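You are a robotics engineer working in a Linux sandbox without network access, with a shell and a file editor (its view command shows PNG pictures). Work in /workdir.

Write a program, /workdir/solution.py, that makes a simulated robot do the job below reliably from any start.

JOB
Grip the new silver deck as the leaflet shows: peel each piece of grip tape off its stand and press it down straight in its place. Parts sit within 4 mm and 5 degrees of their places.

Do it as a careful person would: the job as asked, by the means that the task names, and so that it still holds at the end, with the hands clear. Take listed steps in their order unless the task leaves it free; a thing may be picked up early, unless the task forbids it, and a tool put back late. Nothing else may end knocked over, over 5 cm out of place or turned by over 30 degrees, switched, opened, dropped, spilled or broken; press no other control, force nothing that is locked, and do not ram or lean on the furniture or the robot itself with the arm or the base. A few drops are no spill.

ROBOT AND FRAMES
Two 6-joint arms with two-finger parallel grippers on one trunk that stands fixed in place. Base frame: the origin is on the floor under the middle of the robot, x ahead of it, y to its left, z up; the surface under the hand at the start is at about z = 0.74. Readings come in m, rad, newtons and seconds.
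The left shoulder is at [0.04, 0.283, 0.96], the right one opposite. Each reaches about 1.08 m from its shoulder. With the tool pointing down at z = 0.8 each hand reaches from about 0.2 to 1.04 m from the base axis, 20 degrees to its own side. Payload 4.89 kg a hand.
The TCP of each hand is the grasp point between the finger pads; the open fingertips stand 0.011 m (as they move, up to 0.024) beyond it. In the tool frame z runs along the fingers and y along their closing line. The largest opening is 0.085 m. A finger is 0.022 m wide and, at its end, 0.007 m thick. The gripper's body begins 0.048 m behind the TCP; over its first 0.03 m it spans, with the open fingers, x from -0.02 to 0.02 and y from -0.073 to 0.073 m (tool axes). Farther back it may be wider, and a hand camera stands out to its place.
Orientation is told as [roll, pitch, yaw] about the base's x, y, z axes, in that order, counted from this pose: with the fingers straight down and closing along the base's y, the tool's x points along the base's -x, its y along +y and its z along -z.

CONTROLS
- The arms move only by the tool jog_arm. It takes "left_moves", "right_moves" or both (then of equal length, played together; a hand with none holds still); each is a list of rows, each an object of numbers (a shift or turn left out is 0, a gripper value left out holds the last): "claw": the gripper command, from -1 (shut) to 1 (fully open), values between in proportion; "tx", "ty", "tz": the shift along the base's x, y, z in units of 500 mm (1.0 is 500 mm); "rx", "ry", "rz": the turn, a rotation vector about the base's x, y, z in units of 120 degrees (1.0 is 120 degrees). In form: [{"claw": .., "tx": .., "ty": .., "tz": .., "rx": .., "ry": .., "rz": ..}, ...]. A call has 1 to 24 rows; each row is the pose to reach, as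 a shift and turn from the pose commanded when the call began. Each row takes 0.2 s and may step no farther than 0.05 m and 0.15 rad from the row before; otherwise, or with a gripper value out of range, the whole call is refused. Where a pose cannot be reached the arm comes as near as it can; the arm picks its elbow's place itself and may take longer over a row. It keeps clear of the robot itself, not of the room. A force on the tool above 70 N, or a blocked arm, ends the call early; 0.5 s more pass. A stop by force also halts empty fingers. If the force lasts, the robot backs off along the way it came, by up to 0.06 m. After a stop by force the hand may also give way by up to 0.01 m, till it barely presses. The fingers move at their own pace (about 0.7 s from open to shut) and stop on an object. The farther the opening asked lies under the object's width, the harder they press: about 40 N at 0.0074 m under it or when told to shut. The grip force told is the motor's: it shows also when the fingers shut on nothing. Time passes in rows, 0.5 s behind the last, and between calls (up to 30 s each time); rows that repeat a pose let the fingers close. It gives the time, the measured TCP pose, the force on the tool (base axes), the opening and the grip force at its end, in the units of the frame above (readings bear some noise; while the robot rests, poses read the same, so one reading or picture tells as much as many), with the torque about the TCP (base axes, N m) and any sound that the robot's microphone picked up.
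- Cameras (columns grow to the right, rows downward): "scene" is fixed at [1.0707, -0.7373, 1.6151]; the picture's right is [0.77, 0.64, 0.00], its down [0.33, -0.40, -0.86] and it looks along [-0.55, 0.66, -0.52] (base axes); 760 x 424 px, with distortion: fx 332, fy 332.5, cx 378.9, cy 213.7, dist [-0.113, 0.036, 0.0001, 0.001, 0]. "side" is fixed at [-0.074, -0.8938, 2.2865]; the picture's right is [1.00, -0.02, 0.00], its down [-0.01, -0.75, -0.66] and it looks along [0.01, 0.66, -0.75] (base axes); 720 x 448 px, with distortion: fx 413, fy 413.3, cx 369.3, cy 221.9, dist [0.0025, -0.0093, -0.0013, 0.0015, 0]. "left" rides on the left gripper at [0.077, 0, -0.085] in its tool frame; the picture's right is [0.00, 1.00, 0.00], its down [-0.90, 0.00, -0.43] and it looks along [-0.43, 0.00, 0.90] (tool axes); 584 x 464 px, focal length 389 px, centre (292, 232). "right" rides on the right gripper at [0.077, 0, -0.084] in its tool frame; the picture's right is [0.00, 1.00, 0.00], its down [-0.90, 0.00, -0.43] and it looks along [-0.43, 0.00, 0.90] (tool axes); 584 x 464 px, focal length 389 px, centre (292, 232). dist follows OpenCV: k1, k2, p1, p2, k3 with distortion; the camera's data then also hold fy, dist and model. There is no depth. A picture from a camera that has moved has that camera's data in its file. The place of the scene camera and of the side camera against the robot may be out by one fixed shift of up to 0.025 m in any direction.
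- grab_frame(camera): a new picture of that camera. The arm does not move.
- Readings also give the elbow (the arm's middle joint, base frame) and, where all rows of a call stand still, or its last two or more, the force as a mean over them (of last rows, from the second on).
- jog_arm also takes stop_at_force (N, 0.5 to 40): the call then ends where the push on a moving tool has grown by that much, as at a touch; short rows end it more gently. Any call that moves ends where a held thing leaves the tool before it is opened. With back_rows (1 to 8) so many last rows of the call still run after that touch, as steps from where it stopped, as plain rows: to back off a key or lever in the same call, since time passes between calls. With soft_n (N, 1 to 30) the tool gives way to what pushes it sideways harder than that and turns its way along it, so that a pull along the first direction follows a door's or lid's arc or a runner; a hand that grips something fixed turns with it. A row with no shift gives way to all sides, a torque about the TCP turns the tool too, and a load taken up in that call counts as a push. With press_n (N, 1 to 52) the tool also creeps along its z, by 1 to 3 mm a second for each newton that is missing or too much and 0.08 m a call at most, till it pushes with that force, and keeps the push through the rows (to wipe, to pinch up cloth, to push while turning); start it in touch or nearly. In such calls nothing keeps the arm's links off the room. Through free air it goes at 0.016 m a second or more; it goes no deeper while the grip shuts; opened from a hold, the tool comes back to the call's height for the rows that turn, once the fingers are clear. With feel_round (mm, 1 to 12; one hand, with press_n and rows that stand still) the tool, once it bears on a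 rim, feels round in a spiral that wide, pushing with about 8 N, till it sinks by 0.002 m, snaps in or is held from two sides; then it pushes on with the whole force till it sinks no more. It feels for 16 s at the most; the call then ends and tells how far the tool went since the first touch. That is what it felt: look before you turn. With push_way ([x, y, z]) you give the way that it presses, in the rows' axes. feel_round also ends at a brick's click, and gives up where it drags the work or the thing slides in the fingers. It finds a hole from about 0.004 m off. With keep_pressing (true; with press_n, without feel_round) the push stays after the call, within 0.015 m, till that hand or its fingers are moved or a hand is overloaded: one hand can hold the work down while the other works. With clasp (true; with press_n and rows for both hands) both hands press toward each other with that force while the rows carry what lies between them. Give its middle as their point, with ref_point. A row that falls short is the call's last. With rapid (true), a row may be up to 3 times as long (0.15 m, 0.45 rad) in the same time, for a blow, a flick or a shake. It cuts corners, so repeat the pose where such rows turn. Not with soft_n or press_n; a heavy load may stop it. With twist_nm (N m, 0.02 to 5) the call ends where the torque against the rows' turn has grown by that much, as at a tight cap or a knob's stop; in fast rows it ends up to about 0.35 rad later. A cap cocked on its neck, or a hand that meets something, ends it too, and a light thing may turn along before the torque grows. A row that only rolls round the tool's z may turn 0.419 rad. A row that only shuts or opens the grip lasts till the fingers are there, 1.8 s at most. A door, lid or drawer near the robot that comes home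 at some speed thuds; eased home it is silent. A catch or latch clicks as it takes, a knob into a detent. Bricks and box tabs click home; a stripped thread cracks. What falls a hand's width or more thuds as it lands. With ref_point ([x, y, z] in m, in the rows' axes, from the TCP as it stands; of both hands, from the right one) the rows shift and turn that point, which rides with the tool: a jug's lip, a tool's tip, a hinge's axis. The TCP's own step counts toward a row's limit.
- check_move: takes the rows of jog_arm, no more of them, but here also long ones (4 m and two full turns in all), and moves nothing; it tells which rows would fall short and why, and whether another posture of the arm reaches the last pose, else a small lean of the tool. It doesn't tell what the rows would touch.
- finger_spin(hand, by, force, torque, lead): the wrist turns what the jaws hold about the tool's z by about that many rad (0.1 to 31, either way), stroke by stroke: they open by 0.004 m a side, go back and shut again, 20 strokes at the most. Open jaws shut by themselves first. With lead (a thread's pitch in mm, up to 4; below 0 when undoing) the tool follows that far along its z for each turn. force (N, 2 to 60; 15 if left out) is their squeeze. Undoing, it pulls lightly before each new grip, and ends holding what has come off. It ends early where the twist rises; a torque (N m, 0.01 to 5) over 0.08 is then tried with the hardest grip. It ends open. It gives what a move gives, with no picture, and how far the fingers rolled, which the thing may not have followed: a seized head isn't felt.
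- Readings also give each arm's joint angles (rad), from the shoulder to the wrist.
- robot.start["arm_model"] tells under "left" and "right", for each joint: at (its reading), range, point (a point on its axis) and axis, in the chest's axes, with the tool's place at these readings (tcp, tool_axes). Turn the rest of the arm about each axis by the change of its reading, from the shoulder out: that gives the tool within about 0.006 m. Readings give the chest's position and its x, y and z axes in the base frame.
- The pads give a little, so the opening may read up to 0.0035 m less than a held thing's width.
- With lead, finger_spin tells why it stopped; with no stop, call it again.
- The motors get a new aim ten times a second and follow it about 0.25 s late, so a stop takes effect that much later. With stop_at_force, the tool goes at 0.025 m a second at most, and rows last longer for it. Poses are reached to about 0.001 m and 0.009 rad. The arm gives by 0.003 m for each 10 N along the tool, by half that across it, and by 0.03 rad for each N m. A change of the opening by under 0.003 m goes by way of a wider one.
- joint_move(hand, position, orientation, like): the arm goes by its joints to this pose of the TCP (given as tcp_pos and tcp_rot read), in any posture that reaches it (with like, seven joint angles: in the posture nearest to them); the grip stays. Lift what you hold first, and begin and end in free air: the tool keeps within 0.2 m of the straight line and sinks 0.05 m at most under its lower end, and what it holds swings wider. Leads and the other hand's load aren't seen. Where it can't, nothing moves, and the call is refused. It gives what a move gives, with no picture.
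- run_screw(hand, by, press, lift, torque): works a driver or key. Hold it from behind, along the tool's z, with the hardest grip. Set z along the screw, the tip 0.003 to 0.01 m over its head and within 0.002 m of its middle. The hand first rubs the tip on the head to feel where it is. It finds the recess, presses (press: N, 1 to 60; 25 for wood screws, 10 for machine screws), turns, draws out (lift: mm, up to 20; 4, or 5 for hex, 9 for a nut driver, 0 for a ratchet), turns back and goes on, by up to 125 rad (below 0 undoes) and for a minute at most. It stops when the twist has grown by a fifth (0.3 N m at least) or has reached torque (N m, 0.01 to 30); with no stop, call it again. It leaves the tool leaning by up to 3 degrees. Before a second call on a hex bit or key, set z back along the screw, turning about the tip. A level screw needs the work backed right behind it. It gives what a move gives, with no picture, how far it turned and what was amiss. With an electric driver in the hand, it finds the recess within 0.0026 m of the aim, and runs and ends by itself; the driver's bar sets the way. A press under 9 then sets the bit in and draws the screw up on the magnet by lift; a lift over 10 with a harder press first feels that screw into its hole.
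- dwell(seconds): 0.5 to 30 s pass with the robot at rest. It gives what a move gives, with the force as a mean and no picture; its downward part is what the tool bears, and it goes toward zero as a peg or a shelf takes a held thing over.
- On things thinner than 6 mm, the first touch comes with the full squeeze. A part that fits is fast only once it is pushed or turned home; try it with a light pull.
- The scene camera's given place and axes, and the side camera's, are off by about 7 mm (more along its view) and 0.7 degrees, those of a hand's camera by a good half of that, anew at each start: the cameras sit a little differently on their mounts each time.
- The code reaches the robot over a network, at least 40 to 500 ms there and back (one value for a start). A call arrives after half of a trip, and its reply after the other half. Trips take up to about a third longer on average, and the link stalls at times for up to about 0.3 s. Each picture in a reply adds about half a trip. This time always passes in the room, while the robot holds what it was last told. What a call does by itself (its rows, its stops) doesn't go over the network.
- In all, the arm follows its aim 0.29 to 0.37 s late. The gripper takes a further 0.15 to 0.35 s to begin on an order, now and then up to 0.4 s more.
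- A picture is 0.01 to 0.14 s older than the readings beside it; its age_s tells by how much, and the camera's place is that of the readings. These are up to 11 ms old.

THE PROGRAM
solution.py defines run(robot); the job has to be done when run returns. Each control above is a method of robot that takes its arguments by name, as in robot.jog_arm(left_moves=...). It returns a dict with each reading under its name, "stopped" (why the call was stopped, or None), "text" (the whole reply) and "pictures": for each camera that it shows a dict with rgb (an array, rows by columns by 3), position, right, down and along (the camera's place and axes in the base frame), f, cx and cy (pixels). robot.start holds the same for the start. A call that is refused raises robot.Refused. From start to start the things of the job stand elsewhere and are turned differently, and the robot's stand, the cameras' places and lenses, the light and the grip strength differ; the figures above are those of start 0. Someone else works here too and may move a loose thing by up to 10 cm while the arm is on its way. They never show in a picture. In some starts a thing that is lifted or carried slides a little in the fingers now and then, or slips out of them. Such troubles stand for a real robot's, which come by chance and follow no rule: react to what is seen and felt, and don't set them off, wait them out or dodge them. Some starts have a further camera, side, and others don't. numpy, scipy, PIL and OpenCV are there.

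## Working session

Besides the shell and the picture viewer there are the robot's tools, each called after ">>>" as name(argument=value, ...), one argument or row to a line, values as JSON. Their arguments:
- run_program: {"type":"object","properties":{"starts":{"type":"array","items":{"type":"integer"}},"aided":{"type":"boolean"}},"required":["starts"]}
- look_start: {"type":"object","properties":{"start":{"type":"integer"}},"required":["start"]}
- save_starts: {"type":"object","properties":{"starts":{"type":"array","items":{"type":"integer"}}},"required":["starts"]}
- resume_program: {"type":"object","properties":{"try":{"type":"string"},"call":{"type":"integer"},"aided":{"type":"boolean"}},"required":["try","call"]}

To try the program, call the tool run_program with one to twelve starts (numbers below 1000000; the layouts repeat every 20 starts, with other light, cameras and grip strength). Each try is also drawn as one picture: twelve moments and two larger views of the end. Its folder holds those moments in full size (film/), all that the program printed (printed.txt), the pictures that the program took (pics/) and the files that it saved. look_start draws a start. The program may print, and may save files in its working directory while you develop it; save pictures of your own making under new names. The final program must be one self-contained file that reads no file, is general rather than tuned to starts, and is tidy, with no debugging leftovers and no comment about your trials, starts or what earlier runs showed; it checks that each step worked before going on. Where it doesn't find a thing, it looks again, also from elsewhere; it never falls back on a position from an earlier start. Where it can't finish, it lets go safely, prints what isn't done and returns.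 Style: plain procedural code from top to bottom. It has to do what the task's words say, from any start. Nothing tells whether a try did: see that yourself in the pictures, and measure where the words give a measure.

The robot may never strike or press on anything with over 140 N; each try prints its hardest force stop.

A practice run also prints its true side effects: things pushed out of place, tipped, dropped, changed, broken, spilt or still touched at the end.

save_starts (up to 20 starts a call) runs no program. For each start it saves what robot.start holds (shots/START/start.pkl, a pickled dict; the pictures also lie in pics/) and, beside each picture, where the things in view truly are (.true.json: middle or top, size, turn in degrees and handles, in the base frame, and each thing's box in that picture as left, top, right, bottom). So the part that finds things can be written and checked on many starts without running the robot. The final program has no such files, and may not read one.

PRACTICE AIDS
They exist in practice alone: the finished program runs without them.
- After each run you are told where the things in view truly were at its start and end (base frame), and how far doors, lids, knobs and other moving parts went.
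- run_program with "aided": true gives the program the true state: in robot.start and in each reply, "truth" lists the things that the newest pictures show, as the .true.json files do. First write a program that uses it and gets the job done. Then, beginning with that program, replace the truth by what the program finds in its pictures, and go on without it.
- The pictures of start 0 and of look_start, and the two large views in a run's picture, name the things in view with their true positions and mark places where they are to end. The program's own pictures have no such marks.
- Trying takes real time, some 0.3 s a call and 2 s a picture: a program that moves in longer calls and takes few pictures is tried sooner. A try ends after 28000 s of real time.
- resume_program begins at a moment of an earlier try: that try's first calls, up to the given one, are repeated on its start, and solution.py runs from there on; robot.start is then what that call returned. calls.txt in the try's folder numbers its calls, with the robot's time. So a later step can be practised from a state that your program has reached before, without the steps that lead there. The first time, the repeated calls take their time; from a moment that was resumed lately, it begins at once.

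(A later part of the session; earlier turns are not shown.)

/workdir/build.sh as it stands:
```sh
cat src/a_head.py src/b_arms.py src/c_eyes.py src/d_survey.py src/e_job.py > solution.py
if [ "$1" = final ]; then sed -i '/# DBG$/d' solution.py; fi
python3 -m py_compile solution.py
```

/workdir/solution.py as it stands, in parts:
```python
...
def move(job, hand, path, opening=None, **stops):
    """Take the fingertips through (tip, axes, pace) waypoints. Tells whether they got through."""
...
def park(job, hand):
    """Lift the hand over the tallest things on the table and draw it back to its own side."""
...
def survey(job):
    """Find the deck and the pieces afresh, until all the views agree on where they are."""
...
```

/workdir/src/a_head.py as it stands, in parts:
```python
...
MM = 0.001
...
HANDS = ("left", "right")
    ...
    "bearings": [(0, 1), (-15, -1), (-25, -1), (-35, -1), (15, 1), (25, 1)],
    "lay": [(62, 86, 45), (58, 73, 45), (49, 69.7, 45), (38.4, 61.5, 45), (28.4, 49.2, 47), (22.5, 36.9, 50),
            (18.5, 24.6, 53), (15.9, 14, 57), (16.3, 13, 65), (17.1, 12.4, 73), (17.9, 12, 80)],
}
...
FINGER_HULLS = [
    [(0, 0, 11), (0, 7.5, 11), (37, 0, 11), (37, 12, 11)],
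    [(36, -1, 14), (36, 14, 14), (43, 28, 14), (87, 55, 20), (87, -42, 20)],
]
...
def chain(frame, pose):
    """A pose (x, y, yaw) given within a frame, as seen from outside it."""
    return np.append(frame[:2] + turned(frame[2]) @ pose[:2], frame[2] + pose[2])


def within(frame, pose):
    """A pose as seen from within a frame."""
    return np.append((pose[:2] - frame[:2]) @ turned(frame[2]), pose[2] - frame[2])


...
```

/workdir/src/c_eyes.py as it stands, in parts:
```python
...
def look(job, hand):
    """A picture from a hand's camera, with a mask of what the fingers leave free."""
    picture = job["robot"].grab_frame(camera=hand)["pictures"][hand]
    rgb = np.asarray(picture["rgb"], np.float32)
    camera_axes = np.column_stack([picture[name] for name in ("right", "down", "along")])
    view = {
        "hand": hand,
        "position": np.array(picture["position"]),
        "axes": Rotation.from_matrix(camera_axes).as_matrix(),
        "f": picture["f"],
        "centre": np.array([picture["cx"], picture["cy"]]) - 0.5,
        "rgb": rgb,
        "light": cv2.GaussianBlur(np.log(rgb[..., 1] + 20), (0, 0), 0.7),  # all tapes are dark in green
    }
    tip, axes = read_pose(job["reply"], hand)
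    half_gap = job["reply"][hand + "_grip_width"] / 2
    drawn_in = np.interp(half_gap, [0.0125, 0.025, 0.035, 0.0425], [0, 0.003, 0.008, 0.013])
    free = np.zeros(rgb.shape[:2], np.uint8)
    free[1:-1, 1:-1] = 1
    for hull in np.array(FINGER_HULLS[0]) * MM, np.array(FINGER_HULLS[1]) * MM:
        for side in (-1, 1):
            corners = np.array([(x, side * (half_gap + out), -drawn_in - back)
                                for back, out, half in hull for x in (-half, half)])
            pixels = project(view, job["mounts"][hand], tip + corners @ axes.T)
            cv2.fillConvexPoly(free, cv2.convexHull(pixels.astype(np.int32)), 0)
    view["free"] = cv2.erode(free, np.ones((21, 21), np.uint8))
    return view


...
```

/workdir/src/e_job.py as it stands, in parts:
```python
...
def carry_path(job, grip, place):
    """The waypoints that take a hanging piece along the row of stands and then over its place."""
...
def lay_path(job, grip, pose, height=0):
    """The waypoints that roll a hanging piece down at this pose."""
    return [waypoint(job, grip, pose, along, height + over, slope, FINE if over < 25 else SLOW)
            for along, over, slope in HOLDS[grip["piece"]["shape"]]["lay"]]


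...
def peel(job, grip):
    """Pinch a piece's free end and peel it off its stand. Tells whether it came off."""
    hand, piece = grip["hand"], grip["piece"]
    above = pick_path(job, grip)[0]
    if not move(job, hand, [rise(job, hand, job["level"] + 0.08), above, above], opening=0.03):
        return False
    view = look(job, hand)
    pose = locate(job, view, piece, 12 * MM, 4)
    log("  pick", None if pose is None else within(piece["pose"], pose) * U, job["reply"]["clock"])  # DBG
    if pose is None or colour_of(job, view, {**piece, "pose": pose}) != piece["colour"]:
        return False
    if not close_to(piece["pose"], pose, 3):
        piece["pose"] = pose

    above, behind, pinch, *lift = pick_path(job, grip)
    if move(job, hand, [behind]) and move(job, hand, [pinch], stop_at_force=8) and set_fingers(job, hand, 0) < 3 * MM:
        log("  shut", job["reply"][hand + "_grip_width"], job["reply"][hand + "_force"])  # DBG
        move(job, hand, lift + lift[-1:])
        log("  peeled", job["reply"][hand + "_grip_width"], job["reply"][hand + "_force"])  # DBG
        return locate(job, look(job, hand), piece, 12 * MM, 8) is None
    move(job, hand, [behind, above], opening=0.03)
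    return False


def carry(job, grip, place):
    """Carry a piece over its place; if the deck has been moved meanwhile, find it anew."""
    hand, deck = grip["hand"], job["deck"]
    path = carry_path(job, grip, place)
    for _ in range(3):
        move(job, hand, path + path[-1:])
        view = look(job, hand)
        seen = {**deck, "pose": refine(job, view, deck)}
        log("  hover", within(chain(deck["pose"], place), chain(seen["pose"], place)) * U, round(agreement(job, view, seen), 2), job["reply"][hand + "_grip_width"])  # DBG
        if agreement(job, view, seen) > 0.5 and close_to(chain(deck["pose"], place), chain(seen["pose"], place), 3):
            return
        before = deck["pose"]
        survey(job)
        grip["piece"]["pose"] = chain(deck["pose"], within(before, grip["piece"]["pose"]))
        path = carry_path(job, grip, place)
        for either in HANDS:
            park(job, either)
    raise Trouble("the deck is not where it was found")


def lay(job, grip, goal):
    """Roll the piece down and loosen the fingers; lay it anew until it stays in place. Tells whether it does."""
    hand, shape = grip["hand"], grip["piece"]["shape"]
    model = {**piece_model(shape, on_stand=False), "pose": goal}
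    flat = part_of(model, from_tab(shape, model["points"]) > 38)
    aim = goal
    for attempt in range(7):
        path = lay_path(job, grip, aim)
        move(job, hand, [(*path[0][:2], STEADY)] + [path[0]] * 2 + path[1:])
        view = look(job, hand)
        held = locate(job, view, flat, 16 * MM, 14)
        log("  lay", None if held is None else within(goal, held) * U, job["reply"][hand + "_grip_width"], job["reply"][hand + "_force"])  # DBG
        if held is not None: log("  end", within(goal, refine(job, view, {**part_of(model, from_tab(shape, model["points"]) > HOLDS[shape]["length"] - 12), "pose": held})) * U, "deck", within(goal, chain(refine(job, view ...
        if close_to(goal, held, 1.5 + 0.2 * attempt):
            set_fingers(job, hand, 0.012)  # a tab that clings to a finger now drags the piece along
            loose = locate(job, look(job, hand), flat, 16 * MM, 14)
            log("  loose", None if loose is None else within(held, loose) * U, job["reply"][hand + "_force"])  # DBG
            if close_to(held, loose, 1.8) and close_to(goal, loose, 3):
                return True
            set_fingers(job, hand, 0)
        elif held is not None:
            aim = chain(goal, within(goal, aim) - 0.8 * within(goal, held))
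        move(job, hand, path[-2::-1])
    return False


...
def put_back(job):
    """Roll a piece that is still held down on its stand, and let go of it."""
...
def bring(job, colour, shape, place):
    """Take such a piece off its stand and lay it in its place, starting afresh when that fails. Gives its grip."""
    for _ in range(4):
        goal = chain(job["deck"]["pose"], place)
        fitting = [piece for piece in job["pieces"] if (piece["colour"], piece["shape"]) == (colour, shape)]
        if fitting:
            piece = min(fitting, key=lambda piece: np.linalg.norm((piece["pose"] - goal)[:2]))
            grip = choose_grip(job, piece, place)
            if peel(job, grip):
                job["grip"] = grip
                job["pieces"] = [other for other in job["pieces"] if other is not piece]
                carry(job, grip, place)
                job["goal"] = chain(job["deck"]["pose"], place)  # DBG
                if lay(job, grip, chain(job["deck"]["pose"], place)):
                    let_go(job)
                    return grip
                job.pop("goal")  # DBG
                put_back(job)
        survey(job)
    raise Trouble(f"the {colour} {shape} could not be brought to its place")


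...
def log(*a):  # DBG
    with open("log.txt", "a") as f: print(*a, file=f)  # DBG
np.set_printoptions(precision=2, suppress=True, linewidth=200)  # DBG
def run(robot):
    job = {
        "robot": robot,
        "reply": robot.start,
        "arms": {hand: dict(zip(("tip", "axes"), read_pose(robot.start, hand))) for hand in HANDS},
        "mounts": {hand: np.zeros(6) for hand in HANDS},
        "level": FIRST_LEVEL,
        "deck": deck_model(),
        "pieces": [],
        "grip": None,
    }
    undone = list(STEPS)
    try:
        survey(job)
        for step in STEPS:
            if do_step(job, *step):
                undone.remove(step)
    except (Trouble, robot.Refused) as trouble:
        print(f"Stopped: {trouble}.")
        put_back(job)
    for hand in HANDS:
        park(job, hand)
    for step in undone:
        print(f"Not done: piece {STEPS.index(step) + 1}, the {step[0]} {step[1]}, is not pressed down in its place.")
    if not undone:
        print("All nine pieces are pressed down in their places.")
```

View /workdir/tmp/x.png

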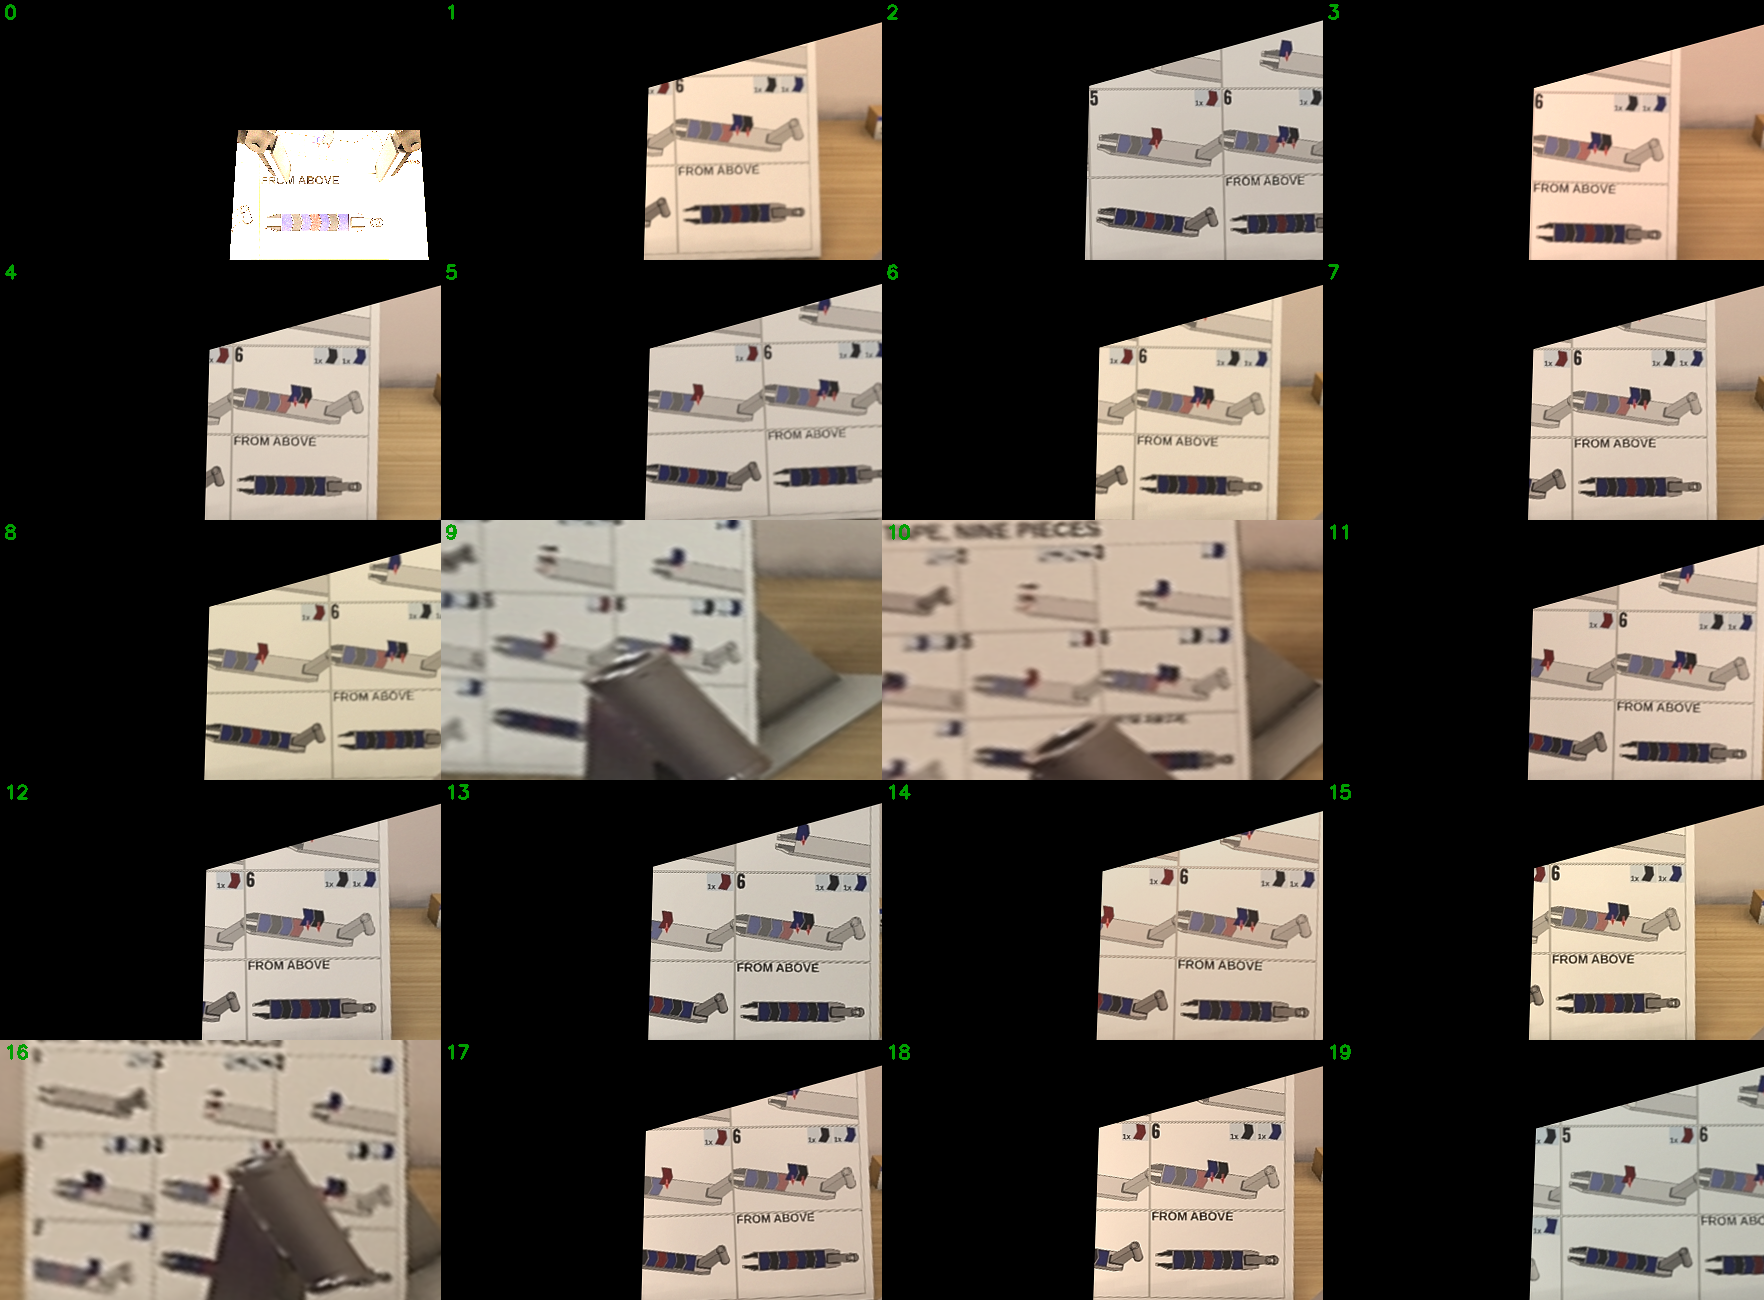

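```bash
cd /workdir; python3 - <<'E'
import re
def sub(f,a,b):
    s=open(f).read(); assert s.count(a)==1,(f,a,s.count(a)); open(f,'w').write(s.replace(a,b))
sub('src/a_head.py','''    "lay": [(62, 86, 45), (58, 73, 45), (49, 69.7, 45), (38.4, 61.5, 45), (28.4, 49.2, 47), (22.5, 36.9, 50),
            (18.5, 24.6, 53), (15.9, 14, 57), (16.3, 13, 65), (17.1, 12.4, 73), (17.9, 12, 80)],''',
'''    "lay": [(61, 86, 45), (57, 73, 45), (48, 69.7, 45), (37.4, 61.5, 45), (27.4, 49.2, 47), (21.5, 36.9, 50),
            (17.5, 24.6, 53), (14.9, 14, 57), (15.3, 13, 65), (16.1, 12.4, 73), (16.9, 12, 80)],''')
sub('src/c_eyes.py','''    for hull in np.array(FINGER_HULLS[0]) * MM, np.array(FINGER_HULLS[1]) * MM:
        for side in (-1, 1):
            corners = np.array([(x, side * (half_gap + out), -drawn_in - back)
                                for back, out, half in hull for x in (-half, half)])''',
'''    for hull in FINGER_HULLS:
        for side in (-1, 1):
            corners = np.array([(x, side * (half_gap + out), -drawn_in - back)
                                for back, out, half in np.array(hull) * MM for x in (-half, half)])''')
sub('src/e_job.py','''        view = look(job, hand)
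        held = locate(job, view, flat, 16 * MM, 14)
''','''        held = locate(job, look(job, hand), flat, 16 * MM, 14)
''')
s=open('src/e_job.py').read()
s=re.sub(r'        if held is not None: log\("  end".*\n','',s)
open('src/e_job.py','w').write(s)
sub('src/e_job.py','''    """Carry a piece over its place; if the deck has been moved meanwhile, find it anew."""
    hand, deck = grip["hand"], job["deck"]
    path = carry_path(job, grip, place)
    for _ in range(3):
        move(job, hand, path + path[-1:])
        view''','''    """Carry a piece over its place, finding the deck anew if it has been moved. Tells whether it got there."""
    hand, deck = grip["hand"], job["deck"]
    for _ in range(3):
        path = carry_path(job, grip, place)
        if not move(job, hand, path + path[-1:]):
            return False
        view''')
sub('src/e_job.py','''            return
        before = deck["pose"]
        survey(job)
        grip["piece"]["pose"] = chain(deck["pose"], within(before, grip["piece"]["pose"]))
        path = carry_path(job, grip, place)
''','''            return True
        stand = within(deck["pose"], grip["piece"]["pose"])
        survey(job)
        grip["piece"]["pose"] = chain(deck["pose"], stand)
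''')
sub('src/e_job.py','''                carry(job, grip, place)
                job["goal"] = chain(job["deck"]["pose"], place)  # DBG
                if lay(job, grip, chain(job["deck"]["pose"], place)):
''','''                job["goal"] = chain(job["deck"]["pose"], place)  # DBG
                if carry(job, grip, place) and lay(job, grip, chain(job["deck"]["pose"], place)):
''')
sub('src/e_job.py','''def run(robot):
    job = {''','''def run(robot):
    """Do the leaflet's steps in their order, take the hands clear and tell what is left undone."""
    job = {''')
sub('src/e_job.py','''        print(f"Stopped: {trouble}.")
        put_back(job)
    for hand in HANDS:
        park(job, hand)
''','''        print(f"Stopped: {trouble}.")
    try:
        put_back(job)
        for hand in HANDS:
            park(job, hand)
    except robot.Refused as refusal:
        print(f"The hands could not be taken clear: {refusal}.")
''')
E
cat > dev/force.py <<'E'


# ---- test harness: forces the recovery paths once each
_lay, _carry, _survey, _find_laid, _locate, _close_to, _set_fingers, _do_step = lay, carry, survey, find_laid, locate, close_to, set_fingers, do_step
_seen = set()
def once(key):
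    new = key not in _seen
    _seen.add(key)
    return new
def lay(job, grip, goal):
    global close_to
    shape = grip["piece"]["shape"]
    if shape in ("near strip", "heel piece", "toe piece") and once(("lay", shape)):
        log("FORCE lay fails", shape)
        move(job, grip["hand"], lay_path(job, grip, goal)); move(job, grip["hand"], lay_path(job, grip, goal)[-2::-1])
        return False
    if shape in ("far strip", "chevron") and once(("drag", shape)):
        def fake(a, b, limit):
            if limit == 1.8 and once(("drag2", shape)):
                log("FORCE re-pinch", shape); return False
            return _close_to(a, b, limit)
        close_to = fake
    try:
        return _lay(job, grip, goal)
    finally:
        close_to = _close_to
def carry(job, grip, place):
    shape = grip["piece"]["shape"]
    if (shape == "far strip" or grip["piece"]["colour"] == "red") and once(("carry", shape)):
        log("FORCE resurvey", shape)
        job["deck"]["pose"] = job["deck"]["pose"] + [0.006, 0.0, 0]
        grip["piece"]["pose"] = grip["piece"]["pose"] + [0.006, 0.0, 0]
    return _carry(job, grip, place)
def find_laid(job, hand, laid):
    global locate
    if once(("laid", laid["shape"])):
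        def fake(*a):
            global locate
            locate = _locate
            log("FORCE second look"); return None
        locate = fake
    return _find_laid(job, hand, laid)
E
bash build.sh; cat dev/force.py >> solution.py; python3 -m py_compile solution.py
```

```text
(no output)
```

>>> run_program(
  starts=[9,10,16],
)

```text
start 9: the program ran to its end; ended at 429 s after 125 calls; force stops 0; side effects: none; picture: runs/028_start9/film.png
truly, at the start (base frame, m): black grip tape strip middle [0.622, 0.367, 0.812], turned -90.0 degrees; black grip tape strip middle [0.62, 0.272, 0.812], turned -90.0 degrees; blue grip tape heel piece middle [0.621, -0.112, 0.811], turned -90.0 degrees; black grip tape chevron middle [0.621, 0.172, 0.811], turned -90.0 degrees; blue grip tape chevron middle [0.621, -0.298, 0.811], turned -90.0 degrees; red grip tape chevron middle [0.621, -0.016, 0.811], turned -90.0 degrees; blue grip tape chevron middle [0.621, -0.392, 0.811], turned -90.0 degrees; black grip tape chevron middle [0.621, -0.204, 0.811], turned -90.0 degrees; blue grip tape toe piece middle [0.621, 0.079, 0.811], turned -90.0 degrees; grip tape kit board middle [0.716, -0.02, 0.776], turned -90.0 degrees; new silver scooter deck middle [0.801, -0.041, 0.856], turned -90.0 degrees
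truly, at the end (base frame, m): black grip tape strip middle [0.584, 0.393, 0.752], turned -73.0 degrees; black grip tape strip middle [0.62, 0.272, 0.812], turned -90.0 degrees; blue grip tape heel piece middle [0.621, -0.112, 0.811], turned -90.0 degrees; black grip tape chevron middle [0.621, 0.172, 0.811], turned -90.0 degrees; blue grip tape chevron middle [0.621, -0.298, 0.811], turned -90.0 degrees; red grip tape chevron middle [0.621, -0.016, 0.811], turned -90.0 degrees; blue grip tape chevron middle [0.621, -0.392, 0.811], turned -90.0 degrees; black grip tape chevron middle [0.621, -0.204, 0.811], turned -90.0 degrees; blue grip tape toe piece middle [0.621, 0.079, 0.811], turned -90.0 degrees; white axle bolt pack middle [0.696, 0.65, 0.751], turned -86.0 degrees
Stopped: the black near strip could not be brought to its place.
Not done: piece 1, the black near strip, is not pressed down in its place.
Not done: piece 2, the black far strip, is not pressed down in its place.
Not done: piece 3, the blue heel piece, is not pressed down in its place.
Not done: piece 4, the black chevron, is not pressed down in its place.
Not done: piece 5, the blue chevron, is not pressed down in its place.
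Not done: piece 6, the red chevron, is not pressed down in its place.
Not done: piece 7, the blue chevron, is not pressed down in its place.
Not done: piece 8, the black chevron, is not pressed down in its place.
Not done: piece 9, the blue toe piece, is not pressed down in its place.

start 10: the program ran to its end; ended at 418 s after 125 calls; force stops 0; side effects: gt tail near on the floor; picture: runs/028_start10/film.png
truly, at the start (base frame, m): black grip tape strip middle [0.672, 0.467, 0.812], turned -90.0 degrees; black grip tape strip middle [0.67, 0.372, 0.812], turned -90.0 degrees; blue grip tape heel piece middle [0.671, -0.012, 0.811], turned -90.0 degrees; black grip tape chevron middle [0.671, 0.272, 0.811], turned -90.0 degrees; blue grip tape chevron middle [0.671, -0.198, 0.811], turned -90.0 degrees; red grip tape chevron middle [0.671, 0.084, 0.811], turned -90.0 degrees; blue grip tape chevron middle [0.671, -0.292, 0.811], turned -90.0 degrees; black grip tape chevron middle [0.671, -0.104, 0.811], turned -90.0 degrees; blue grip tape toe piece middle [0.671, 0.179, 0.811], turned -90.0 degrees; new silver scooter deck middle [0.851, 0.059, 0.856], turned -90.0 degrees; grip tape kit board middle [0.766, 0.08, 0.776], turned -90.0 degrees
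truly, at the end (base frame, m): black grip tape strip middle [0.516, 0.349, 0.003], turned 140.0 degrees; black grip tape strip middle [0.67, 0.372, 0.812], turned -90.0 degrees; blue grip tape heel piece middle [0.671, -0.012, 0.811], turned -90.0 degrees; black grip tape chevron middle [0.671, 0.272, 0.811], turned -90.0 degrees; blue grip tape chevron middle [0.671, -0.198, 0.811], turned -90.0 degrees; red grip tape chevron middle [0.671, 0.084, 0.811], turned -90.0 degrees; blue grip tape chevron middle [0.671, -0.292, 0.811], turned -90.0 degrees; black grip tape chevron middle [0.671, -0.104, 0.811], turned -90.0 degrees; blue grip tape toe piece middle [0.671, 0.179, 0.811], turned -90.0 degrees
Stopped: the black near strip could not be brought to its place.
Not done: piece 1, the black near strip, is not pressed down in its place.
Not done: piece 2, the black far strip, is not pressed down in its place.
Not done: piece 3, the blue heel piece, is not pressed down in its place.
Not done: piece 4, the black chevron, is not pressed down in its place.
Not done: piece 5, the blue chevron, is not pressed down in its place.
Not done: piece 6, the red chevron, is not pressed down in its place.
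Not done: piece 7, the blue chevron, is not pressed down in its place.
Not done: piece 8, the black chevron, is not pressed down in its place.
Not done: piece 9, the blue toe piece, is not pressed down in its place.

start 16: the program ran to its end; ended at 1570 s after 597 calls; force stops 0; side effects: none; picture: runs/028_start16/film.png
truly, at the start (base frame, m): black grip tape strip middle [0.722, 0.417, 0.812], turned -90.0 degrees; black grip tape strip middle [0.72, 0.322, 0.812], turned -90.0 degrees; blue grip tape heel piece middle [0.721, -0.062, 0.811], turned -90.0 degrees; black grip tape chevron middle [0.721, 0.222, 0.811], turned -90.0 degrees; blue grip tape chevron middle [0.721, -0.248, 0.811], turned -90.0 degrees; red grip tape chevron middle [0.721, 0.034, 0.811], turned -90.0 degrees; blue grip tape chevron middle [0.721, -0.342, 0.811], turned -90.0 degrees; black grip tape chevron middle [0.721, -0.154, 0.811], turned -90.0 degrees; blue grip tape toe piece middle [0.721, 0.129, 0.811], turned -90.0 degrees
truly, at the end (base frame, m): black grip tape strip middle [0.87, 0.283, 0.78], turned -89.0 degrees; black grip tape strip middle [0.936, 0.284, 0.78], turned -91.0 degrees; blue grip tape heel piece middle [0.902, 0.207, 0.78], turned -90.0 degrees; black grip tape chevron middle [0.901, 0.159, 0.78], turned -90.0 degrees; blue grip tape chevron middle [0.9, 0.109, 0.78], turned -90.0 degrees; red grip tape chevron middle [0.903, 0.058, 0.78], turned -90.0 degrees; blue grip tape chevron middle [0.903, 0.009, 0.78], turned -90.0 degrees; black grip tape chevron middle [0.903, -0.041, 0.78], turned -90.0 degrees; blue grip tape toe piece middle [0.902, -0.092, 0.78], turned -90.0 degrees
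All nine pieces are pressed down in their places.
```

```bash
cd /workdir; for s in 9 10 16; do echo == $s; head -20 runs/028_start$s/log.txt | cut -c1-200; done; cat runs/028_start16/log.txt | grep -v press\  | cut -c1-150 | sed -n 1,140p; sed -n 28,66p runs/028_start10/calls.txt | cut -c1-200; ls runs/028_start10/pics | grep png | tr '\n' ' '
```

```text
== 9
SHARES [0.99 0.9  0.97 0.93 0.94 0.84 0.98 0.94] level 779.6698035783227 deck [801.04 191.69   0.13] mounts [[2.02, -0.55, -2.13, 0.0, 0.19, -0.36], [0.58, 3.93, 0.42, 0.14, -0.06, -0.28]] 9
  grip black near strip left 25 0.671
  pick [ 0.3 -0.4 -0.5] 80.3
  shut 0.0007 [0.2, -0.5, -0.5]
  peeled 0.0007 [0.3, -0.4, 1.1]
  hover [ 0.11 -0.61  0.06] 0.8 0.0007
FORCE lay fails near strip
SHARES [0.99 0.89 0.99 0.99 0.95 0.87 0.99 0.94] level 779.7731578336457 deck [800.71 191.55   0.16] mounts [[1.79, -0.08, -1.95, 0.09, 0.21, -0.39], [0.83, 4.34, 0.54, 0.17, -0.08, -0.29]] 8
SHARES [0.99 0.9  0.99 1.   0.95 0.85 0.99 0.93] level 779.4978080962868 deck [800.59 191.6    0.23] mounts [[1.81, 0.06, -1.59, 0.14, 0.22, -0.43], [0.57, 4.13, 1.0, 0.16, -0.06, -0.32]] 8
SHARES [0.99 0.9  0.99 1.   0.94 0.84 0.97 0.93] level 780.0427948175092 deck [800.55 191.34   0.18] mounts [[2.21, 0.52, -2.09, 0.15, 0.14, -0.42], [1.33, 3.88, 0.29, 0.11, -0.18, -0.3]] 8
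SHARES [0.99 0.9  0.99 1.   0.95 0.83 0.99 0.94] level 779.8069673295089 deck [800.67 191.46   0.18] mounts [[1.83, -0.2, -1.93, 0.05, 0.22, -0.38], [0.84, 4.07, 0.52, 0.15, -0.08, -0.28]] 8
== 10
SHARES [1.   0.86 0.98 0.88 0.95 0.89 0.99 0.95] level 779.8352992137403 deck [851.13 292.11   0.04] mounts [[0.16, -4.94, 1.36, 0.1, -0.26, -0.05], [-2.93, -3.83, -3.08, -0.12, 0.09, -0.04]] 9
  grip black near strip left 25 0.724
  pick [-0.02 -0.23 -0.51] 77.9
  shut 0.0007 [1.2, -0.5, 0.9]
  peeled 0.0007 [-0.5, -0.2, 0.1]
  hover [-0.64  0.01  0.09] 0.74 0.0007
FORCE lay fails near strip
SHARES [0.99 0.86 0.99 0.9  0.93 0.88 0.99 0.95] level 780.0449450428691 deck [850.4  292.33   0.14] mounts [[-0.21, -5.08, 1.29, 0.12, -0.21, -0.06], [-3.1, -3.69, -3.4, -0.11, 0.12, -0.07]] 8
SHARES [0.99 0.86 0.99 0.93 0.93 0.89 0.99 0.96] level 779.9358783294269 deck [850.3  292.19   0.17] mounts [[-0.28, -4.64, 1.69, 0.18, -0.22, -0.11], [-3.19, -3.65, -2.99, -0.11, 0.14, -0.13]] 8
SHARES [1.   0.86 1.   0.92 0.95 0.89 0.99 0.95] level 779.5787841390378 deck [850.84 291.92   0.11] mounts [[-0.25, -4.96, 1.51, 0.09, -0.2, -0.04], [-3.28, -3.96, -2.65, -0.13, 0.13, -0.1]] 8
SHARES [1.   0.85 1.   0.92 0.95 0.89 0.99 0.95] level 779.9507104739645 deck [850.52 291.93   0.14] mounts [[0.26, -4.57, 1.71, 0.18, -0.27, -0.1], [-2.59, -3.94, -3.08, -0.13, 0.04, -0.09]] 8
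== 16
SHARES [1.   0.96 0.99 0.93 0.95 0.84 0.99 0.96] level 779.7965070777008 deck [900.8  242.15   0.11] mounts [[1.1, 0.88, -4.66, 0.11, -0.1, 0.04], [2.11, 4.65, -4.66, 0.35, 0.23, -0.18]] 9
  grip black near strip left 25 0.773
  pick [ 0.35 -0.08 -0.49] 80.1
  shut 0.0008 [-0.2, 0.6, -0.8]
  peeled 0.0008 [0.3, 0.3, 0.9]
  hover [-0.45 -0.19  0.06] 0.85 0.0008
FORCE lay fails near strip
SHARES [1.   0.97 1.   0.97 0.94 0.83 1.   0.96] level 779.4877290350344 deck [900.66 242.33   0.14] mounts [[0.76, 0.66, -4.2, 0.09, -0.06, 0.08], [2.32, 4.5, -4.72, 0.33, 0.2, -0.18]] 9
  grip black near strip left 25 0.773
  pick [ 0.34 -0.22 -0.63] 210.9
  shut 0.0008 [0.4, -1.4, -0.1]
  peeled 0.0008 [-0.8, -0.3, -0.5]
  hover [-0.16 -0.54  0.  ] 0.83 0.0008
  lay [ 1.67 -0.5  -3.09] 0.0008 [1.1, 0.7, 0.9]
  lay [-2.57 -0.62  3.15] 0.0008 [2.3, -0.4, -0.2]
  lay [ 3.15 -0.21 -6.88] 0.0008 [-1.4, 0.0, 0.2]
  lay [-2.69 -0.18  5.44] 0.0008 [0.1, -0.8, -0.3]
  lay [-0.08 -0.89  1.23] 0.0008 [-1.0, 0.6, 0.2]
  loose [ 0.07  0.02 -0.02] [-0.4, -0.6, -0.9]
  open 0.022 [ 0.22 -0.88  0.82]
SHARES [1.   0.96 0.99 0.93 0.95 0.84 0.99 0.96] level 779.7965070777008 deck [900.8  242.15   0.11] mounts [[1.1, 0.88, -4.66, 0.11, -0.1, 0.04], [2.
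  grip black near strip left 25 0.773
  pick [ 0.35 -0.08 -0.49] 80.1
  shut 0.0008 [-0.2, 0.6, -0.8]
  peeled 0.0008 [0.3, 0.3, 0.9]
  hover [-0.45 -0.19  0.06] 0.85 0.0008
FORCE lay fails near strip
SHARES [1.   0.97 1.   0.97 0.94 0.83 1.   0.96] level 779.4877290350344 deck [900.66 242.33   0.14] mounts [[0.76, 0.66, -4.2, 0.09, -0.06, 0.08], [2
  grip black near strip left 25 0.773
  pick [ 0.34 -0.22 -0.63] 210.9
  shut 0.0008 [0.4, -1.4, -0.1]
  peeled 0.0008 [-0.8, -0.3, -0.5]
  hover [-0.16 -0.54  0.  ] 0.83 0.0008
  lay [ 1.67 -0.5  -3.09] 0.0008 [1.1, 0.7, 0.9]
  lay [-2.57 -0.62  3.15] 0.0008 [2.3, -0.4, -0.2]
  lay [ 3.15 -0.21 -6.88] 0.0008 [-1.4, 0.0, 0.2]
  lay [-2.69 -0.18  5.44] 0.0008 [0.1, -0.8, -0.3]
  lay [-0.08 -0.89  1.23] 0.0008 [-1.0, 0.6, 0.2]
  loose [ 0.07  0.02 -0.02] [-0.4, -0.6, -0.9]
  open 0.022 [ 0.22 -0.88  0.82]
  open 0.044 [-0.12 -0.98  1.47]
FORCE second look
  released [0.33 0.13 0.92]
  pressed [ 0.77 -0.42  1.05] 326.4
  grip black far strip left 25 0.831
  pick [ 0.69 -0.83 -0.43] 331.2
  shut 0.0008 [0.5, -0.8, 0.3]
  peeled 0.0008 [0.7, -0.6, -0.2]
FORCE resurvey far strip
  hover [ 0.35 -0.82 -0.6 ] 0.06 0.0008
SHARES [1.   0.96 0.98 0.95 0.95 0.84 1.   0.95] level 779.8040547996766 deck [900.6  242.39   0.13] mounts [[1.2, 1.11, -4.58, 0.16, -0.11, 0.07], [2
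  hover [-0.53  0.31 -0.06] 0.86 0.0008
  lay [1.3  0.17 0.83] 0.0008 [-1.1, 1.9, 0.0]
  loose [-0.06 -0.08 -0.54] [0.3, 0.0, 0.6]
FORCE re-pinch far strip
  lay [1.44 0.25 0.03] 0.0007 [0.2, 0.4, -0.2]
  loose [-0.05  0.47 -0.8 ] [-0.5, 0.2, 0.0]
  open 0.022 [ 1.95  0.74 -1.74]
  open 0.044 [ 1.71  0.66 -1.61]
FORCE second look
  released [ 2.51  0.68 -1.12]
  pressed [ 2.44  0.1  -1.24] 493.1
  grip blue heel piece left 0 0.868
  pick [-0.51  0.34  0.05] 505.1
  shut 0.0006 [0.6, 0.2, 0.9]
  peeled 0.0006 [0.0, 0.5, -0.1]
  hover [0.16 0.11 0.06] 0.96 0.0006
FORCE lay fails heel piece
SHARES [0.98 0.92 0.99 0.94 0.95 0.82 1.   0.96] level 779.3607423179475 deck [901.16 242.81   0.07] mounts [[0.96, 0.98, -4.11, 0.17, -0.08, 0.03], [
  grip blue heel piece left 0 0.869
  pick [-0.76  0.26  0.1 ] 640.6
  shut 0.001 [0.4, 0.0, -0.6]
  peeled 0.001 [0.4, 0.1, 0.1]
  hover [ 0.6  -0.3   0.07] 0.96 0.001
  lay [-1.58  0.54  0.55] 0.001 [0.1, 1.0, 0.2]
  lay [ 0.9   0.62 -0.4 ] 0.001 [-0.8, -0.2, -0.1]
  loose [-0.22  0.01 -0.05] [0.2, -0.5, 0.2]
  open 0.022 [ 0.75  0.54 -0.34]
  open 0.044 [ 0.64  0.68 -0.48]
FORCE second look
  released [-0.12  0.55 -0.54]
  pressed [ 1.16 -0.06 -0.45] 749.8
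  grip black chevron left 0 0.885
  pick [ 0.96 -0.33  0.09] 753.5
  shut 0.0009 [0.2, -0.2, 0.4]
  peeled 0.0009 [-0.3, -0.1, -0.6]
  hover [ 0.41 -0.57  0.15] 0.91 0.0009
  lay [ 0.86 -0.64  0.73] 0.0009 [3.4, -1.1, 0.5]
  loose [ 0.15  0.78 -0.56] [0.5, 0.2, 0.0]
FORCE re-pinch chevron
  lay [-0.86 -0.37  0.3 ] 0.0007 [2.6, 0.0, 0.2]
  loose [-0.63  0.35 -0.06] [0.2, 0.5, -0.3]
  open 0.022 [-1.52  0.08  0.14]
  open 0.044 [-1.6   0.17  0.06]
FORCE second look
  released [-1.49  0.12  0.11]
  pressed [-1.23 -0.27  0.07] 852.7
  grip blue chevron left 0 0.913
  pick [-0.23 -0.05  0.08] 857.4
  shut 0.0009 [0.3, -1.0, 0.6]
  peeled 0.0009 [0.0, -0.4, 0.3]
  hover [ 0.14 -0.3   0.22] 0.96 0.0009
  lay [-1.02 -0.6   0.67] 0.0009 [-0.6, -0.3, -0.8]
  loose [-0.15 -0.1   0.1 ] [-0.3, 0.3, -1.2]
  open 0.022 [-1.12 -0.82  1.  ]
  open 0.044 [-1.32 -0.68  0.94]
  released [-1.6  -0.17  0.49]
  pressed [-1.57 -0.31  0.52] 933.6
  grip red chevron left 0 0.926
  pick [ 1.02 -0.19  0.39] 937.2
  shut 0.001 [0.3, 0.1, 0.4]
  peeled 0.001 [-0.1, -0.3, 0.3]
FORCE resurvey chevron
  hover [-5.41 -0.04  0.18] 1.0 0.001
SHARES [0.99 0.88 0.97 0.89 0.94 0.84 1.   0.92] level 779.0576774696964 deck [901.56 242.81   0.13] mounts [[0.85, 0.37, -4.09, 0.08, -0.05, 0.11], [
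  hover [0.17 0.18 0.03] 1.0 0.001
  lay [ 3.19 -1.16  0.41] 0.001 [6.0, -0.6, 0.2]
  lay [ 1.87 -0.85  0.04] 0.001 [4.9, 0.9, 2.8]
  lay [ 1.22 -0.64  0.12] 0.0014 [5.0, -1.3, 5.5]
  loose [-0.07  0.09 -0.08] [0.2, -0.8, -0.2]
  open 0.022 [ 1.51 -0.8   0.1 ]
  open 0.044 [ 1.45 -0.69 -0.02]
  released [ 0.53 -0.68 -0.19]
  pressed [ 1.15 -0.83 -0.26] 1134.3
  grip blue chevron right 0 0.958
  pick [ 0.04 -0.32  0.17] 1144.6
  shut 0.0009 [0.5, -0.7, -1.3]
  peeled 0.0009 [0.1, -0.4, 0.2]
  hover [ 0.94 -0.47  0.16] 1.0 0.0009
  lay [0.28 0.26 0.51] 0.0009 [0.3, -0.2, -0.6]
  loose [-0.15 -0.01  0.04] [0.5, -0.6, 0.1]
  open 0.022 [0.13 0.34 0.44]
  open 0.044 [0.12 0.35 0.53]
  released [0.4  0.39 0.6 ]
  pressed [1.34 0.26 0.61] 1220.8
  grip black chevron right 0 0.933
  pick [0.66 0.02 0.27] 1224.7
  shut 0.0008 [2.2, -0.5, 0.2]
  peeled 0.0008 [-0.2, -0.2, 0.0]
  hover [ 0.84 -0.14  0.19] 1.0 0.0008
  lay [0.76 0.05 0.7 ] 0.0008 [3.7, 0.1, -0.2]
  loose [ 0.06  0.37 -0.47] [-0.8, 0.4, -0.5]
  open 0.022 [0.75 0.47 0.2 ]
  open 0.044 [0.65 0.29 0.43]
  released [1.07 0.71 0.15]
  pressed [1.81 0.98 0.19] 1299.1
  grip blue toe piece right 0 0.91
  pick [ 1.61 -0.32  0.27] 1302.9
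  shut 0.0006 [0.3, -0.3, -0.1]
  peeled 0.0006 [0.6, 0.1, 0.1]
  hover [1.27 0.07 0.32] 1.0 0.0006
FORCE lay fails toe piece
SHARES [0.97 0.87 0.97 0.87 0.92 0.86 0.99 0.88] level 778.9235692080256 deck [901.85 242.93   0.18] mounts [[1.08, 0.31, -4.13, 0.07, -0.09, 0.04], [
  grip blue toe piece right 0 0.911
  pick [ 0.51 -1.05 -0.26] 1456.7
  shut 0.0007 [-0.2, -0.7, 0.0]
  peeled 0.0007 [-0.3, 0.1, 0.3]
  hover [ 0.54 -0.89  0.13] 0.99 0.0007
  lay [ 2.49 -2.51  0.28] 0.0007 [-1.7, 0.3, 0.1]
  lay [ 0.16 -0.61  0.32] 0.0007 [0.6, 0.9, 2.3]
28 83.8 s jog_arm
29 87.9 s jog_arm
30 88.0 s grab_frame
31 91.2 s jog_arm
32 91.4 s grab_frame
33 97.0 s jog_arm
34 99.7 s jog_arm
35 104.6 s jog_arm
36 110.1 s jog_arm
37 111.2 s jog_arm
38 116.6 s jog_arm
39 117.9 s jog_arm
40 119.0 s jog_arm
41 120.1 s jog_arm
42 121.2 s jog_arm
43 122.5 s jog_arm
44 124.4 s jog_arm
45 126.9 s jog_arm
46 129.4 s jog_arm
47 129.5 s grab_frame
48 143.2 s jog_arm
49 143.2 s grab_frame
50 145.6 s jog_arm
51 145.7 s grab_frame
52 149.3 s jog_arm
53 149.4 s grab_frame
54 151.4 s jog_arm
55 151.4 s grab_frame
56 155.7 s jog_arm
57 158.9 s jog_arm
58 159.0 s grab_frame
59 160.9 s jog_arm
60 161.0 s grab_frame
61 164.2 s jog_arm
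62 164.3 s grab_frame
63 166.1 s jog_arm
64 166.2 s grab_frame
65 200.3 s jog_arm
66 202.8 s jog_arm
000_left.png 000_right.png 000_scene.png 000_side.png 005_left.png 008_left.png 010_left.png 013_left.png 015_left.png 019_right.png 022_right.png 024_right.png 027_right.png 032_left.png 039_left.png 041_left.png 061_left.png 064_left.png 066_left.png 068_left.png 071_left.png 074_right.png 077_right.png 079_right.png 081_right.png 085_left.png 088_left.png 090_left.png 092_left.png 094_left.png 098_right.png 100_right.png 102_right.png 104_right.png 108_left.png 111_left.png 113_left.png 115_left.png 117_left.png 121_right.png 123_right.png 125_right.png 127_right.png 131_left.png 133_left.png 135_left.png 138_left.png 140_left.png 143_right.png 145_right.png 147_right.png 149_right.png 
```

View /workdir/runs/028_start10/film.png

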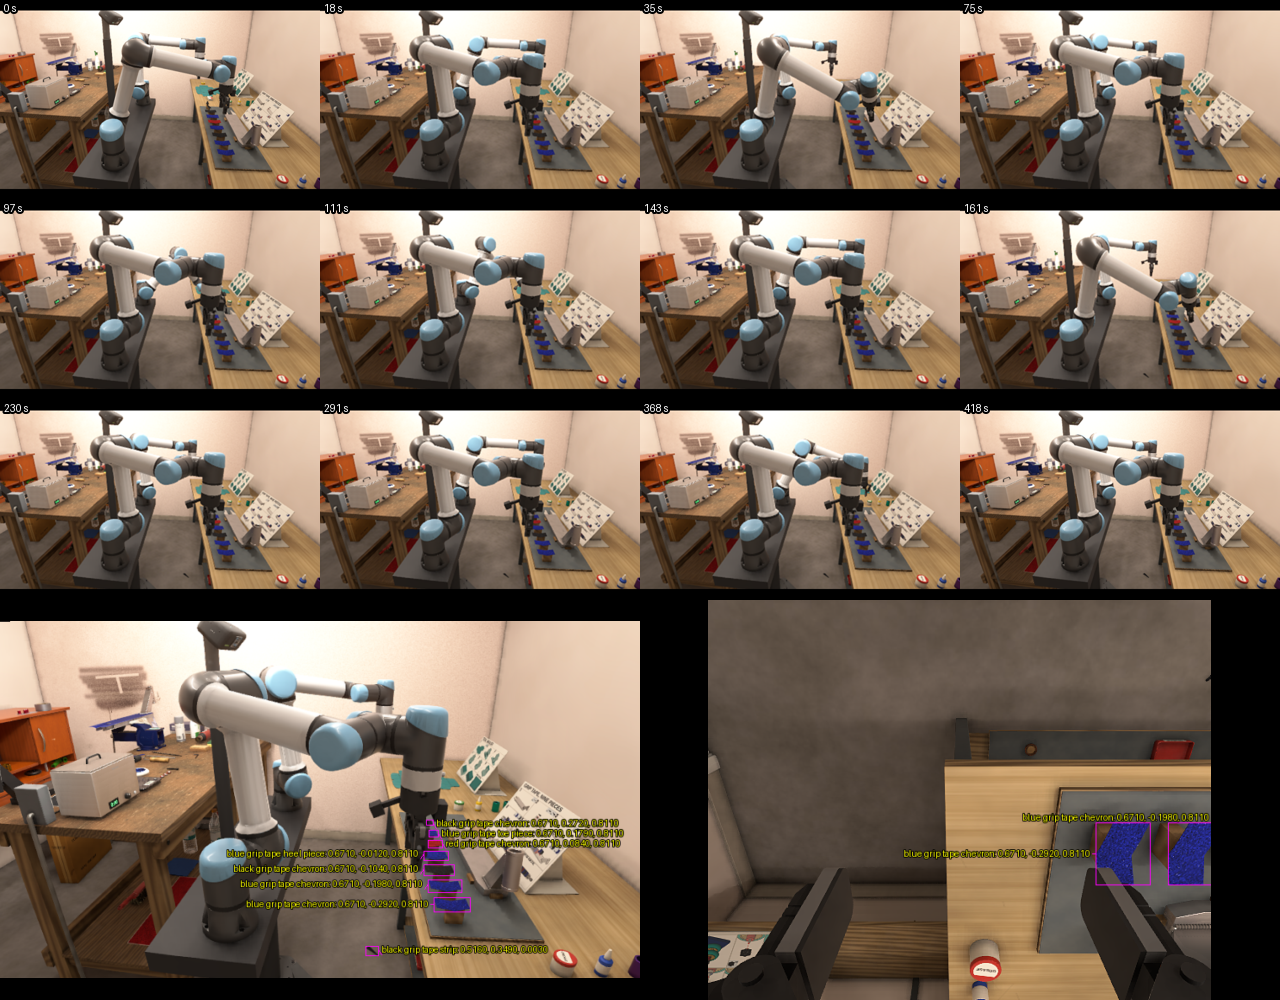

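```bash
cd /workdir; python3 -c "
import cv2,numpy as np,glob
rows=[]
for s in (9,10):
    fs=sorted(glob.glob(f'runs/028_start{s}/pics/*_left.png'))
    print([f[-12:] for f in fs[6:13]])
    rows.append(np.hstack([cv2.imread(f) for f in fs[9:12]]))
cv2.imwrite('tmp/x.png',np.vstack(rows))
"; ls runs/028_start10/film
```

```text
['032_left.png', '039_left.png', '041_left.png', '061_left.png', '064_left.png', '066_left.png', '068_left.png']
['032_left.png', '039_left.png', '041_left.png', '061_left.png', '064_left.png', '066_left.png', '068_left.png']
00_0s.png
01_18s.png
02_35s.png
03_75s.png
04_97s.png
05_111s.png
06_143s.png
07_161s.png
08_230s.png
09_291s.png
10_368s.png
11_418s.png
```

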